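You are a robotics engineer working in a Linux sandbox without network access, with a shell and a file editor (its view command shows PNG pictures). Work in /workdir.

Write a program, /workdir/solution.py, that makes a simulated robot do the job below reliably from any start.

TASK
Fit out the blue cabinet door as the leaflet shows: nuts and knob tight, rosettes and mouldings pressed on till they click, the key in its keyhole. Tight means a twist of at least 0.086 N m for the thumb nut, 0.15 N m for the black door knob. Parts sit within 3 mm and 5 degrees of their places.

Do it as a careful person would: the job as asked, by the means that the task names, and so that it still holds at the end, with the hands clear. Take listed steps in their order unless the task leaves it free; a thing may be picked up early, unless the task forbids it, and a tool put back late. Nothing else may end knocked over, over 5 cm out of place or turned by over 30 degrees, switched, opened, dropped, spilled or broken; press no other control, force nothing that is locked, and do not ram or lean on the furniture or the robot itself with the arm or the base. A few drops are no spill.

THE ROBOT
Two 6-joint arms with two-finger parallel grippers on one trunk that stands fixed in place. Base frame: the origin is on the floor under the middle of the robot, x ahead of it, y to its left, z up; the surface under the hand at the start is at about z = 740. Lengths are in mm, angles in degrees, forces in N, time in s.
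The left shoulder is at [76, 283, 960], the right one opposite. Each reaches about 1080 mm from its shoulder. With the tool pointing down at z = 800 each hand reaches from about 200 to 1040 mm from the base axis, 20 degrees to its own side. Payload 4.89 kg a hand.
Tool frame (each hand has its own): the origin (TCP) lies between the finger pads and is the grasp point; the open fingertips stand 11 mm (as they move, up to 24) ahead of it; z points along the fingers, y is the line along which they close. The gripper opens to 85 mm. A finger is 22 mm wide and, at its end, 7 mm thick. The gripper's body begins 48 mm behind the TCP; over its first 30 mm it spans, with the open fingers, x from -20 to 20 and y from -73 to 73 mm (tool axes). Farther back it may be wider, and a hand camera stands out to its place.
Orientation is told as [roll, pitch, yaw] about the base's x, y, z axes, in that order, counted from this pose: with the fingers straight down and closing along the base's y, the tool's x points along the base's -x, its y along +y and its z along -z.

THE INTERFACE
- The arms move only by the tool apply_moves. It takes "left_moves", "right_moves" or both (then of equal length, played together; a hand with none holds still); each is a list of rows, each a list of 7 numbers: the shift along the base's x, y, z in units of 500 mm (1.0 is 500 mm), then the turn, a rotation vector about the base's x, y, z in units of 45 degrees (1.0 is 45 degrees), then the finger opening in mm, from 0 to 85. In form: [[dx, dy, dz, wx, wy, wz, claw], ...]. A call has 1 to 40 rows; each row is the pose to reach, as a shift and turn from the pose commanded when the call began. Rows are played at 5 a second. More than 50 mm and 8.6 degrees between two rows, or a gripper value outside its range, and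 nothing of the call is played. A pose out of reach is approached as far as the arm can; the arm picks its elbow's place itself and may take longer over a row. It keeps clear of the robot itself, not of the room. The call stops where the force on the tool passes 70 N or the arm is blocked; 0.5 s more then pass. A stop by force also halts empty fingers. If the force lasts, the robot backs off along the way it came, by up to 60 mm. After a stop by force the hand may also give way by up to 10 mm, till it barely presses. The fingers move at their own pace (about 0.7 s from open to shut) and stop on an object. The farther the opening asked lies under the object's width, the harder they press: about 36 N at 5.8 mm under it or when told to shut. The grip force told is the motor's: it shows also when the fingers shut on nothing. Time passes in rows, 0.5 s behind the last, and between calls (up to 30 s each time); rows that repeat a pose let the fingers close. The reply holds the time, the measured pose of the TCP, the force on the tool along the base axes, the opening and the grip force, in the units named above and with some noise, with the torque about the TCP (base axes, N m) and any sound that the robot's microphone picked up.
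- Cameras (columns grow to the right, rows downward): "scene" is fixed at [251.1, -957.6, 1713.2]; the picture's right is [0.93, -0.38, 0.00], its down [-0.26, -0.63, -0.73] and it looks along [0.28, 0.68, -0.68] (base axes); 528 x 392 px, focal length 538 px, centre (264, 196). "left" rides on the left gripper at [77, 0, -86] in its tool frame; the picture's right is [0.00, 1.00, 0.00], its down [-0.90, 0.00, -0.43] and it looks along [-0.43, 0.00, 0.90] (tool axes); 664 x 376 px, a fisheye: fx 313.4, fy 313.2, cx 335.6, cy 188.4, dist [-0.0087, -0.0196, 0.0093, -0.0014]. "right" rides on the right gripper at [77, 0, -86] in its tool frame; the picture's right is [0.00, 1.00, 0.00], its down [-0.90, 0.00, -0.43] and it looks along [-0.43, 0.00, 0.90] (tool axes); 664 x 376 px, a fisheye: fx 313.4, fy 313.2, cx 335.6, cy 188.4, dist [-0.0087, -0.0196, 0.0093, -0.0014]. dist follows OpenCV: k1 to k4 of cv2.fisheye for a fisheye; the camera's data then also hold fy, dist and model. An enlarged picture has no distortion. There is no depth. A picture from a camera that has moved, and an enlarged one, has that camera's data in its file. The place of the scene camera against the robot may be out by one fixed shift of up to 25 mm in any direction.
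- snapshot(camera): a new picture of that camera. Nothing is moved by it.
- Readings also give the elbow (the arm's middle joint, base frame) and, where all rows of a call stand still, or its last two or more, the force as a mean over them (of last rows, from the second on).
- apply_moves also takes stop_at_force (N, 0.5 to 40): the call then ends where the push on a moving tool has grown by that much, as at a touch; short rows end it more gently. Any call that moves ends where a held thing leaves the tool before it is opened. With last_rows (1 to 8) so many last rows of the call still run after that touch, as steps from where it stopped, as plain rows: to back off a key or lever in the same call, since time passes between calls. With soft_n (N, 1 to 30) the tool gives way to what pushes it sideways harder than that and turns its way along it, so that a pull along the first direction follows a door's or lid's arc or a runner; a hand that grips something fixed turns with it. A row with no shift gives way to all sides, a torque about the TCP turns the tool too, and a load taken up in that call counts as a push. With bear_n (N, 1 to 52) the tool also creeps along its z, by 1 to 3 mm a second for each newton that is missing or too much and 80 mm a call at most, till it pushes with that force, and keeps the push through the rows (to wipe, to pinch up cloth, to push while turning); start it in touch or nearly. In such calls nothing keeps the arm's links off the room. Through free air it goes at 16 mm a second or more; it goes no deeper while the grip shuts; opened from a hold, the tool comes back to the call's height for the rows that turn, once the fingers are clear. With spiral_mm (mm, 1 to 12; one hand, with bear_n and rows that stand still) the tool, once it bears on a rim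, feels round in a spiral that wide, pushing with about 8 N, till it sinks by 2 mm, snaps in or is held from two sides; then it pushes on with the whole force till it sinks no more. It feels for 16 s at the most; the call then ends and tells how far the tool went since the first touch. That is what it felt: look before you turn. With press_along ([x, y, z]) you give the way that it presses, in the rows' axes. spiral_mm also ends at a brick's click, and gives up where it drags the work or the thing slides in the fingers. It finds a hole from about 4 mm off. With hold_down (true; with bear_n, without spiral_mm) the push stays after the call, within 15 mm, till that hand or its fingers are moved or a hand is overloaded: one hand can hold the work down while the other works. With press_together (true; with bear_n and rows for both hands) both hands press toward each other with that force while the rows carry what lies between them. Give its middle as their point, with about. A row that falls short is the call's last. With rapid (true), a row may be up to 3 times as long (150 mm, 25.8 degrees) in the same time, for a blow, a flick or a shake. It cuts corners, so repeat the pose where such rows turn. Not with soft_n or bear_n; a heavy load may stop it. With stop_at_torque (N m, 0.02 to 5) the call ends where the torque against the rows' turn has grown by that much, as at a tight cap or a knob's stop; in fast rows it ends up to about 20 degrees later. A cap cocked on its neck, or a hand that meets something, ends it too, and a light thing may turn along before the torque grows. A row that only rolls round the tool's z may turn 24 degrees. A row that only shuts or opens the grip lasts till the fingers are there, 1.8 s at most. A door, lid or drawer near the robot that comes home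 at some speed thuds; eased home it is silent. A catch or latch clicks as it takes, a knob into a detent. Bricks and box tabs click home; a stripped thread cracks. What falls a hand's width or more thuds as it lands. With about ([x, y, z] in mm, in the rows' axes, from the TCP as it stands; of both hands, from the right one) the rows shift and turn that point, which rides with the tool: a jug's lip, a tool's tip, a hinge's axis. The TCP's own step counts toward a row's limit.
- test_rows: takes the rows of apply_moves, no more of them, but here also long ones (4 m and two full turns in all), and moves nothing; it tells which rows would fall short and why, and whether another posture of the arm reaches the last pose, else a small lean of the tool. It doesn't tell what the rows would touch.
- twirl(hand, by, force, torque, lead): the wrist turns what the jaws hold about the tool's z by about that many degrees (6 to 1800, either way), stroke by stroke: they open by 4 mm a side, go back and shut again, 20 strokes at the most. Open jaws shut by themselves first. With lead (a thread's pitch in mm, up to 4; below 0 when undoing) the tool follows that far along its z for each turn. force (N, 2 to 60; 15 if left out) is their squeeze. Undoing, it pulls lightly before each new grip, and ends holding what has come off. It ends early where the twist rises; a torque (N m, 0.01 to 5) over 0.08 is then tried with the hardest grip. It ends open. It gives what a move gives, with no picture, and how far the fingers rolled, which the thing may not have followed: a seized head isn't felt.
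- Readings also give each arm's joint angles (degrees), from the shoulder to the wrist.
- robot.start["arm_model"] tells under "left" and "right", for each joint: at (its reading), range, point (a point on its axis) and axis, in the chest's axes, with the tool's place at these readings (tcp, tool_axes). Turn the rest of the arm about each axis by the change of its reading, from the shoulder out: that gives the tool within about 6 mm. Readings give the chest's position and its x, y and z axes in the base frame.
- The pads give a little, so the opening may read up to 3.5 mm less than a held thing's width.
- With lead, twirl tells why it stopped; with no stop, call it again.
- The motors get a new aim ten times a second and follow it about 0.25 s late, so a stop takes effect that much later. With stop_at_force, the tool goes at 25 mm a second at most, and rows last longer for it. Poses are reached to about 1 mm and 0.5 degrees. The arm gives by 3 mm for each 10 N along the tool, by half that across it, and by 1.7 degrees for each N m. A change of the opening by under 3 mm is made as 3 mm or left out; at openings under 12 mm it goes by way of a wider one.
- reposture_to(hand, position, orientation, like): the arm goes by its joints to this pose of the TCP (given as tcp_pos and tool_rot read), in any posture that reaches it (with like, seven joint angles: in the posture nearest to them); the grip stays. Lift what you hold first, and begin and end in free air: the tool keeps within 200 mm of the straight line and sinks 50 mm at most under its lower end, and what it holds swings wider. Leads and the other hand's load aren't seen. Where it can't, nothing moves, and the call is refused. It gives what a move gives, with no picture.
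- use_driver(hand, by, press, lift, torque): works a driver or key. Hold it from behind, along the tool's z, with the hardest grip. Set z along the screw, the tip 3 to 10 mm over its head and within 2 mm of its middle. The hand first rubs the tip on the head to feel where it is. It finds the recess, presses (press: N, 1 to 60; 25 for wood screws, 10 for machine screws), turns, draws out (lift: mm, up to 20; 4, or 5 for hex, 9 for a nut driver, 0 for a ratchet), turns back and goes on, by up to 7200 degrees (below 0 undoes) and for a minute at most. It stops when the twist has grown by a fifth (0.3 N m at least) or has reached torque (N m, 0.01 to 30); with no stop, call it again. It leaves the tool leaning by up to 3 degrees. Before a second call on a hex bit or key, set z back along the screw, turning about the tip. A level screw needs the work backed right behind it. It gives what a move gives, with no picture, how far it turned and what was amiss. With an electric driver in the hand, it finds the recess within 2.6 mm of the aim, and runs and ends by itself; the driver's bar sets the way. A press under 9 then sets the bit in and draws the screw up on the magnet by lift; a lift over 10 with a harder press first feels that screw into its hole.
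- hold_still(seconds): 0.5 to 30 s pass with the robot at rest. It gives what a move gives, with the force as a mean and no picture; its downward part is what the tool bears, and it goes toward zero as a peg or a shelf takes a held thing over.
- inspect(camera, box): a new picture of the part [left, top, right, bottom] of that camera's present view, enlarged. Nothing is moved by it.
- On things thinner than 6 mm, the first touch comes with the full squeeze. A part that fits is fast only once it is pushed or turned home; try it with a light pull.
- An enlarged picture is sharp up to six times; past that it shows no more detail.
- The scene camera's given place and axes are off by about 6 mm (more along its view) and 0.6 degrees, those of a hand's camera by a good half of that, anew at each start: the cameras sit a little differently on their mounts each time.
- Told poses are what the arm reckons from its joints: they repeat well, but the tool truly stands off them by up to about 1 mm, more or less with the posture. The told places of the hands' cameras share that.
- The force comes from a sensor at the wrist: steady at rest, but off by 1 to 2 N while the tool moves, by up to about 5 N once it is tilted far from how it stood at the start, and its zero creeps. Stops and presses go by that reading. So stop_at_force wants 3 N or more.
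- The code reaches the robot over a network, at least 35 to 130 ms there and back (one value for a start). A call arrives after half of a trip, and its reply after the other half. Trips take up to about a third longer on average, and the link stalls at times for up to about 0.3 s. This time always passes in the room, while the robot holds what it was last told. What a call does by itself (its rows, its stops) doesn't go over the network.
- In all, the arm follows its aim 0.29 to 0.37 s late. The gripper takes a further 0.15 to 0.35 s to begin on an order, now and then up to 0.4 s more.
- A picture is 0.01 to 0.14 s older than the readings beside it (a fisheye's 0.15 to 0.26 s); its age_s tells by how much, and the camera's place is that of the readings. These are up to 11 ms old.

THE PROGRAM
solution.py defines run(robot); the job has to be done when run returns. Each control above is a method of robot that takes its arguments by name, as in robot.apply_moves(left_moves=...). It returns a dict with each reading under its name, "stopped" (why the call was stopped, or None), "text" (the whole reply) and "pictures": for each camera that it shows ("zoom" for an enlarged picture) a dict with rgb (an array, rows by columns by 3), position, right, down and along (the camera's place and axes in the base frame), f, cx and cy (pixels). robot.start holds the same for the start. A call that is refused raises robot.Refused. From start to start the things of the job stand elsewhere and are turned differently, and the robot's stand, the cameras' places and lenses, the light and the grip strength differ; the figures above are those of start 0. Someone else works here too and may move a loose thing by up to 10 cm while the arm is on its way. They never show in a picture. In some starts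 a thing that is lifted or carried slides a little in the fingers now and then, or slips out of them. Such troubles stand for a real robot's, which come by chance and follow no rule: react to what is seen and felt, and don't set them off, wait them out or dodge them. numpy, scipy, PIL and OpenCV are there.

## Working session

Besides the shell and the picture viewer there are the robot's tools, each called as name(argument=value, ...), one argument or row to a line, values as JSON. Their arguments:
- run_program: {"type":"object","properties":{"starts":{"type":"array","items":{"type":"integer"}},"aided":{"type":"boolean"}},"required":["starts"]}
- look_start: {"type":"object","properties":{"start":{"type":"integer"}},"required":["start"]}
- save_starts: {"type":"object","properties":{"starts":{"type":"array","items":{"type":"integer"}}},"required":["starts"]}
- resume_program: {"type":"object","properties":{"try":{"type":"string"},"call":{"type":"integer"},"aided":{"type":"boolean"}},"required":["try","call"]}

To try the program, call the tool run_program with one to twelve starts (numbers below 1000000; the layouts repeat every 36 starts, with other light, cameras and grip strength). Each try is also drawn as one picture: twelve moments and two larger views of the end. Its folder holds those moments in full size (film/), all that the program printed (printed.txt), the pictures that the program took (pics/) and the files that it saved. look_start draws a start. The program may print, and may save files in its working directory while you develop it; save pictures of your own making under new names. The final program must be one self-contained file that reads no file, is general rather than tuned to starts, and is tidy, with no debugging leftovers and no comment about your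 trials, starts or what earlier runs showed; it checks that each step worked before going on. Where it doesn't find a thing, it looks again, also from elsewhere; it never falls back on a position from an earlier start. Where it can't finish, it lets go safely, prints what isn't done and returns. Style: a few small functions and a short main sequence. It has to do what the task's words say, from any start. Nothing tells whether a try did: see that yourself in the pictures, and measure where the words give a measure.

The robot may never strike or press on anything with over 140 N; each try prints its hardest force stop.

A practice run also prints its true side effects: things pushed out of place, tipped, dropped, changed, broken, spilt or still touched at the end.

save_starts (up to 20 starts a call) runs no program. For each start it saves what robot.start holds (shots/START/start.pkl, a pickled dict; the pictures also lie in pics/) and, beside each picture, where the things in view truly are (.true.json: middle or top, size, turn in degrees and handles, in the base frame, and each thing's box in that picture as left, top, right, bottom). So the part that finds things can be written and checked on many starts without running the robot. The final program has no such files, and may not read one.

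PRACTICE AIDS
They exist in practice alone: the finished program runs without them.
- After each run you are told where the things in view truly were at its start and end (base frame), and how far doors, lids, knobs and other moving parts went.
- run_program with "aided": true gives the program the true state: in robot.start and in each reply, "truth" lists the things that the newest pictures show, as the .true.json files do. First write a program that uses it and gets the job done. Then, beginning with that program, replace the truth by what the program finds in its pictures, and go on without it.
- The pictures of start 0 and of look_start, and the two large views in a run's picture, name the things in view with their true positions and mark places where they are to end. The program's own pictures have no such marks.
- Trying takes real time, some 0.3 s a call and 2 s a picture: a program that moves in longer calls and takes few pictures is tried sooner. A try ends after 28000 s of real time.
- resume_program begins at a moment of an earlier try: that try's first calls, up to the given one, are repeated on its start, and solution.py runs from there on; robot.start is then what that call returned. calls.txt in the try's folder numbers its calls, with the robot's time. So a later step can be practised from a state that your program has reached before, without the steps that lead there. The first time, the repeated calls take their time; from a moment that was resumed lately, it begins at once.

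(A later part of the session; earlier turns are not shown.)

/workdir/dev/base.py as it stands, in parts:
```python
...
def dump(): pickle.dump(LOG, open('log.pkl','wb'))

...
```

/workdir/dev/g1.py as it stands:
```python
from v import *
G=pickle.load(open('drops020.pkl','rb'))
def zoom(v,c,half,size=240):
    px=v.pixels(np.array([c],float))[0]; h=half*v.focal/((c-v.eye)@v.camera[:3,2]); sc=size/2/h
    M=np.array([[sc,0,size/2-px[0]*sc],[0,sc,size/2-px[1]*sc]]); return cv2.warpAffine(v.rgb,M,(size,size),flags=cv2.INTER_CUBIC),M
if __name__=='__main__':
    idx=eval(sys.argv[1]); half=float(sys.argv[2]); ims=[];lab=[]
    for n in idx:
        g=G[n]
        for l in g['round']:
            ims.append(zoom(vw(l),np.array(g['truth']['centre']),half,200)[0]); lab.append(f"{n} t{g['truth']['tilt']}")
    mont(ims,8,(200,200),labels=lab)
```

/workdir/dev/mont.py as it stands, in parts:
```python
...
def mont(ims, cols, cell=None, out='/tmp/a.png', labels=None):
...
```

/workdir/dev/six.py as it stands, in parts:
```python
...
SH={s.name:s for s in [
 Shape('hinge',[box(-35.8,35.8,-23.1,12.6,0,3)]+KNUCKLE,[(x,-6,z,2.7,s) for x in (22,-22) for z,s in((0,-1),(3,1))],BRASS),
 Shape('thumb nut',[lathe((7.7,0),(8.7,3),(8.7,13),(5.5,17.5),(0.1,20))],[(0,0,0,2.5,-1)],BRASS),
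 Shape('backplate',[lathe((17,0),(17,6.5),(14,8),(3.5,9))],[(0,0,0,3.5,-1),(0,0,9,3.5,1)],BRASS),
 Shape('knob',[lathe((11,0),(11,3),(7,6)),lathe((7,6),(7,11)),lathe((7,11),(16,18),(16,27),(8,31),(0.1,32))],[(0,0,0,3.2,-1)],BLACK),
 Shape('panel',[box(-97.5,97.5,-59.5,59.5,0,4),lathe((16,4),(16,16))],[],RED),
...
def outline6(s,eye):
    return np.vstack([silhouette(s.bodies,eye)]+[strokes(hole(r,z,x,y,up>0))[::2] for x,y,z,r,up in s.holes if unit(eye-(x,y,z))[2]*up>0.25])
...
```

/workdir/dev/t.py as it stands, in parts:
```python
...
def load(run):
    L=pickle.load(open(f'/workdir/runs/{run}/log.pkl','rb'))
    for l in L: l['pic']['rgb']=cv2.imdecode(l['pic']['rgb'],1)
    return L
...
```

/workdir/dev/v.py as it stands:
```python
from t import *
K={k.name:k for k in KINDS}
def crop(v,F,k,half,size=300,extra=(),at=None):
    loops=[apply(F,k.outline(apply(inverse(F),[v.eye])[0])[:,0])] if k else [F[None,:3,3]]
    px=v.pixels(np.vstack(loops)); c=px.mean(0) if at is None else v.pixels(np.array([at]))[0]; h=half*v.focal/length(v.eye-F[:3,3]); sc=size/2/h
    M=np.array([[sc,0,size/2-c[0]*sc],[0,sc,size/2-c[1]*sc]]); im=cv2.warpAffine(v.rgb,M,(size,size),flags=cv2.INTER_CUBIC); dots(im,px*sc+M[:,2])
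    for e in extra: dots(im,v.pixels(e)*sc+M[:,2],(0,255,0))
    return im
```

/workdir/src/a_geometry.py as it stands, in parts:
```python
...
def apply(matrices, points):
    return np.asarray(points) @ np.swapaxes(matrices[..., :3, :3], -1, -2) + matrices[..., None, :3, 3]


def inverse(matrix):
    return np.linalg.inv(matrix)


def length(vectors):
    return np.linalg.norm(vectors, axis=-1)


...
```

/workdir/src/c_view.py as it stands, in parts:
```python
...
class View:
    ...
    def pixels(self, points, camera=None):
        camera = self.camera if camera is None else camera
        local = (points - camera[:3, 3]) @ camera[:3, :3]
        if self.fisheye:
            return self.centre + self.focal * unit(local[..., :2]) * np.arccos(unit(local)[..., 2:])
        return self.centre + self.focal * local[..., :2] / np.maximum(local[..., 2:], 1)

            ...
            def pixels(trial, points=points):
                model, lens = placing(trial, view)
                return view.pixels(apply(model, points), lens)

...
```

```bash
cd /workdir/dev && (python six.py "range(20,51)" > /tmp/o1 & python six.py "range(51,82)" > /tmp/o2; wait; cat /tmp/o1 /tmp/o2 | cut -c1-70,80-) ; cat > g2.py <<'E'
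from six import *
from g1 import G,zoom
ims=[]
for n in (12,54,26,13):
    g=G[n]; t=g['truth']
    for l in g['round']:
        v=vw(l); ends=[np.array(t['centre'])+s*84*np.array([np.cos(np.radians(t['yaw'])),np.sin(np.radians(t['yaw'])),0]) for s in(1,-1)]
        e=min(ends,key=lambda e:length(e-v.eye)); ims.append(zoom(v,e,20,300)[0])
mont(ims,4,(300,300))
E
python g2.py
```

```text
20 key llll [0.3 0.3 0.1] tilt 89 89 s 0.41 alt 0.15 1.0 4.9s 
21 humb nut llll [-0.7  0.2  2.7] tilt 1 0 s 0.56 alt 0.36 9.4 2.4s 
22 humb nut llll [-0.6 -1.   0.6] tilt 89 90 s 0.50 alt 0.30 0.7 2.3s 
23 humb nut llll [-0.9 -0.8  1.1] tilt 3 0 s 0.52 alt 0.34 0.7 2.0s 
24 knob llll [-0.1  0.1 -0. ] tilt 90 90 s 0.48 alt 0.17 0.7 2.5s 
25 rosette llll [-1.3  0.3  0.3] tilt 90 90 s 0.79 alt 0.67 0.9 2.5s 
26 moulding rrrr [-0.5 -0.5  1.1] tilt 166 169 s 0.77 alt 0.59 0.9 2.6
27 key llll [-0.1  0.1  0.2] tilt 90 90 s 0.52 alt 0.13 0.8 2.4s 
28 hinge llll [ 0.2 -0.2  0.8] tilt 167 168 s 0.57 alt 0.49 0.8 2.7s 
29 humb nut llll [ 0.1 -0.7  2.4] tilt 3 0 s 0.47 alt 0.27 0.8 2.3s 
30 humb nut llll [-0.1  0.2  0.4] tilt 84 90 s 0.46 alt 0.44 0.8 2.0s 
31 ackplate llll [ 0.5 -0.1  1.3] tilt 0 0 s 0.62 alt 0.51 0.8 2.2s 
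32 knob llll [ 0.4 -0.4  0.5] tilt 90 90 s 0.40 alt 0.05 0.8 1.9s 
33 panel rrrr [-0.6  0.7 -0.3] tilt 9 9 s 0.64 alt 0.64 0.8 2.3s 
34 rosette rrrr [-0.8  0.3  0.4] tilt 90 90 s 0.64 alt 0.57 0.8 1.9s 
35 rosette rrrr [ 0.3  0.2 -0.3] tilt 32 33 s 0.78 alt 0.67 0.8 1.9s 
36 rosette llll [ 0.  -0.2 -0.7] tilt 1 0 s 0.72 alt 0.62 0.8 2.0s 
37 rosette llll [0.1 0.6 0.2] tilt 91 90 s 0.79 alt 0.73 0.8 2.1s 
38 moulding rrrr [-0.4  0.6  0.6] tilt 171 169 s 0.79 alt 0.68 0.8 2.0
39 moulding rrrr [-0.3  1.  -0.1] tilt 10 9 s 0.62 alt 0.50 0.8 2.0s 
40 key llll [ 0.4 -0.4  0.9] tilt 75 76 s 0.58 alt 0.12 0.8 2.0s 
41 hinge llll [ 0.9 -0.3  0.4] tilt 0 0 s 0.59 alt 0.31 0.8 2.3s 
42 hinge llll [ 1.4 -0.2 -0.3] tilt 1 0 s 0.59 alt 0.33 0.8 2.2s 
43 humb nut llll [ 0.7 -0.7  2.3] tilt 0 0 s 0.43 alt 0.29 0.8 2.0s 
44 humb nut llll [ 1.4 -0.8  2.2] tilt 1 0 s 0.54 alt 0.36 0.8 2.1s 
45 ackplate llll [ 1.  -0.2  1.1] tilt 179 180 s 0.68 alt 0.58 0.8 2.0
46 knob rrrr [-0.4 -0.6  0.6] tilt 67 68 s 0.49 alt 0.17 0.8 2.0s 
47 rosette llll [ 0.8 -0.9 -0.6] tilt 2 0 s 0.72 alt 0.61 0.8 2.0s 
48 key llll [ 0.8 -0.8  0.2] tilt 90 90 s 0.48 alt 0.11 0.8 1.9s 
49 hinge llll [-0.4  0.4  0.7] tilt 29 28 s 0.63 alt 0.37 0.8 2.1s 
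50 humb nut llll [ 0.  -0.3  2.6] tilt 5 0 s 0.58 alt 0.00 0.8 2.0s bash:  6163 Killed                     python six.py "range(51,82)" > /tmp/o2
```

View /tmp/a.png

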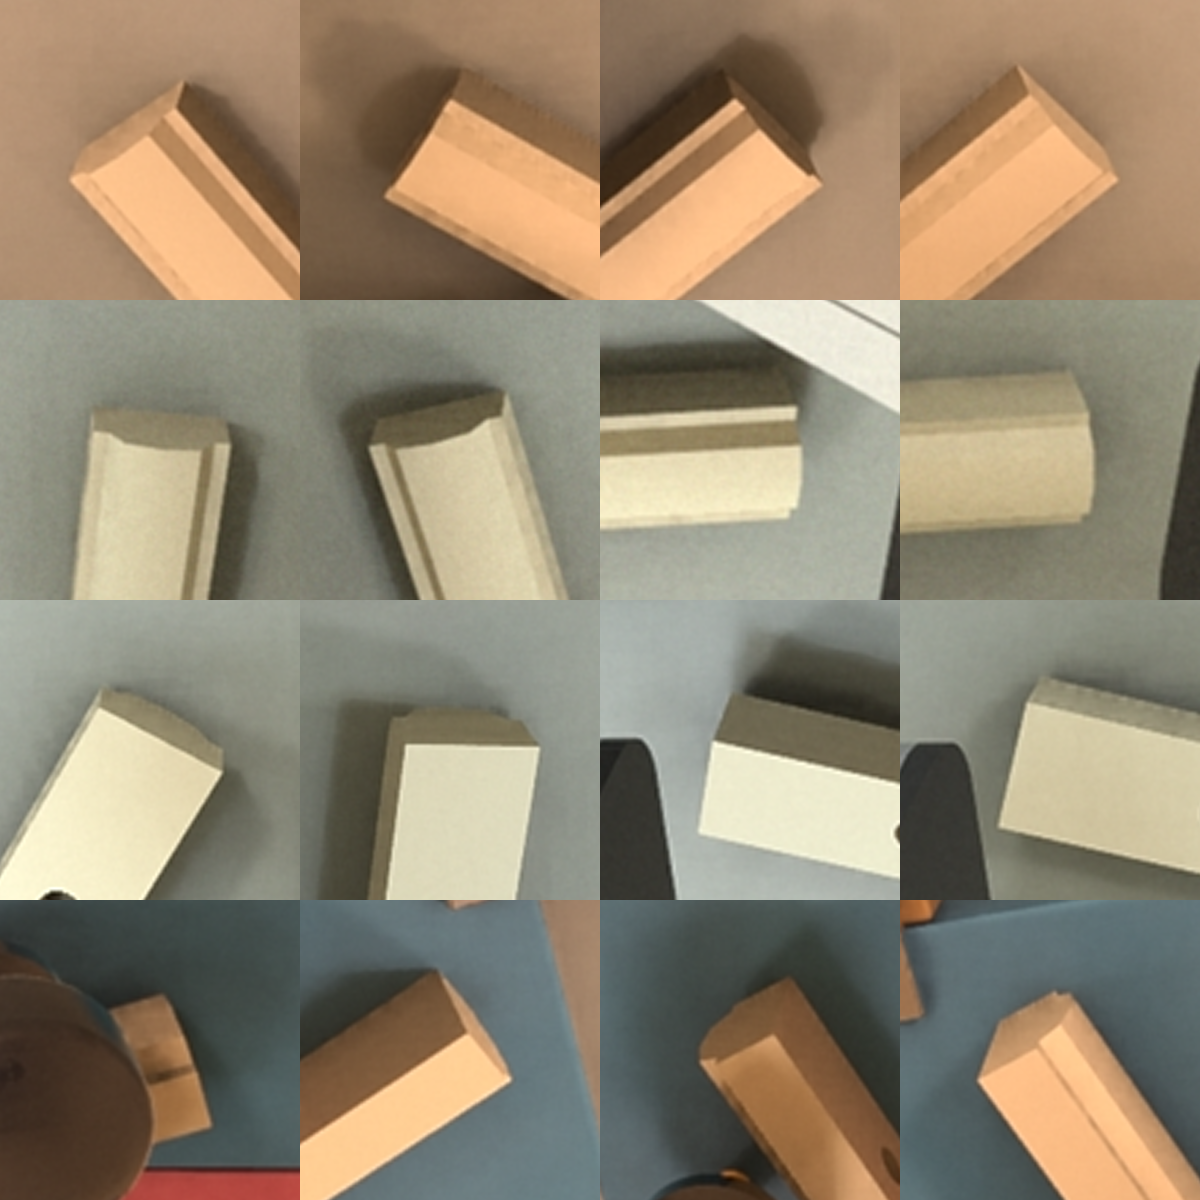

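```bash
cd /workdir/dev && free -m | head -2; python - <<'E'
import pickle,cv2,os
G=pickle.load(open('drops020.pkl','rb')); os.makedirs('drops',exist_ok=True)
for n,g in enumerate(G): pickle.dump(g,open(f'drops/{n}.pkl','wb'))
os.remove('drops020.pkl')
s=open('g1.py').read().replace("G=pickle.load(open('drops020.pkl','rb'))","class _G:\n    def __getitem__(s,n): return pickle.load(open(f'/workdir/dev/drops/{n}.pkl','rb'))\nG=_G()")
open('g1.py','w').write(s)
E
cat > g3.py <<'E'
from six import *
from g1 import G,zoom
res=pickle.load(open('six.pkl','rb'))
ims=[]
for n,half in eval(sys.argv[1]):
    g=G[n]; s=SH[g['kind']]; F=res[n]; c=apply(F,[s.middle])[0]
    for l in g['round']:
        v=vw(l); im,M=zoom(v,c,half,380)
        px=v.pixels(apply(F,outline6(s,apply(inverse(F),[v.eye])[0])[:,0]))*M[0,0]+M[:,2]
        for u in px: cv2.circle(im,(int(round(u[0])),int(round(u[1]))),1,(255,0,255),-1)
        ims.append(im)
mont(ims,4,(380,380))
E
python g3.py "[(22,15),(44,15),(46,24),(27,36)]"
```

```text
               total        used        free      shared  buff/cache   available
Mem:            3984         416        2799          13         991        3568
```

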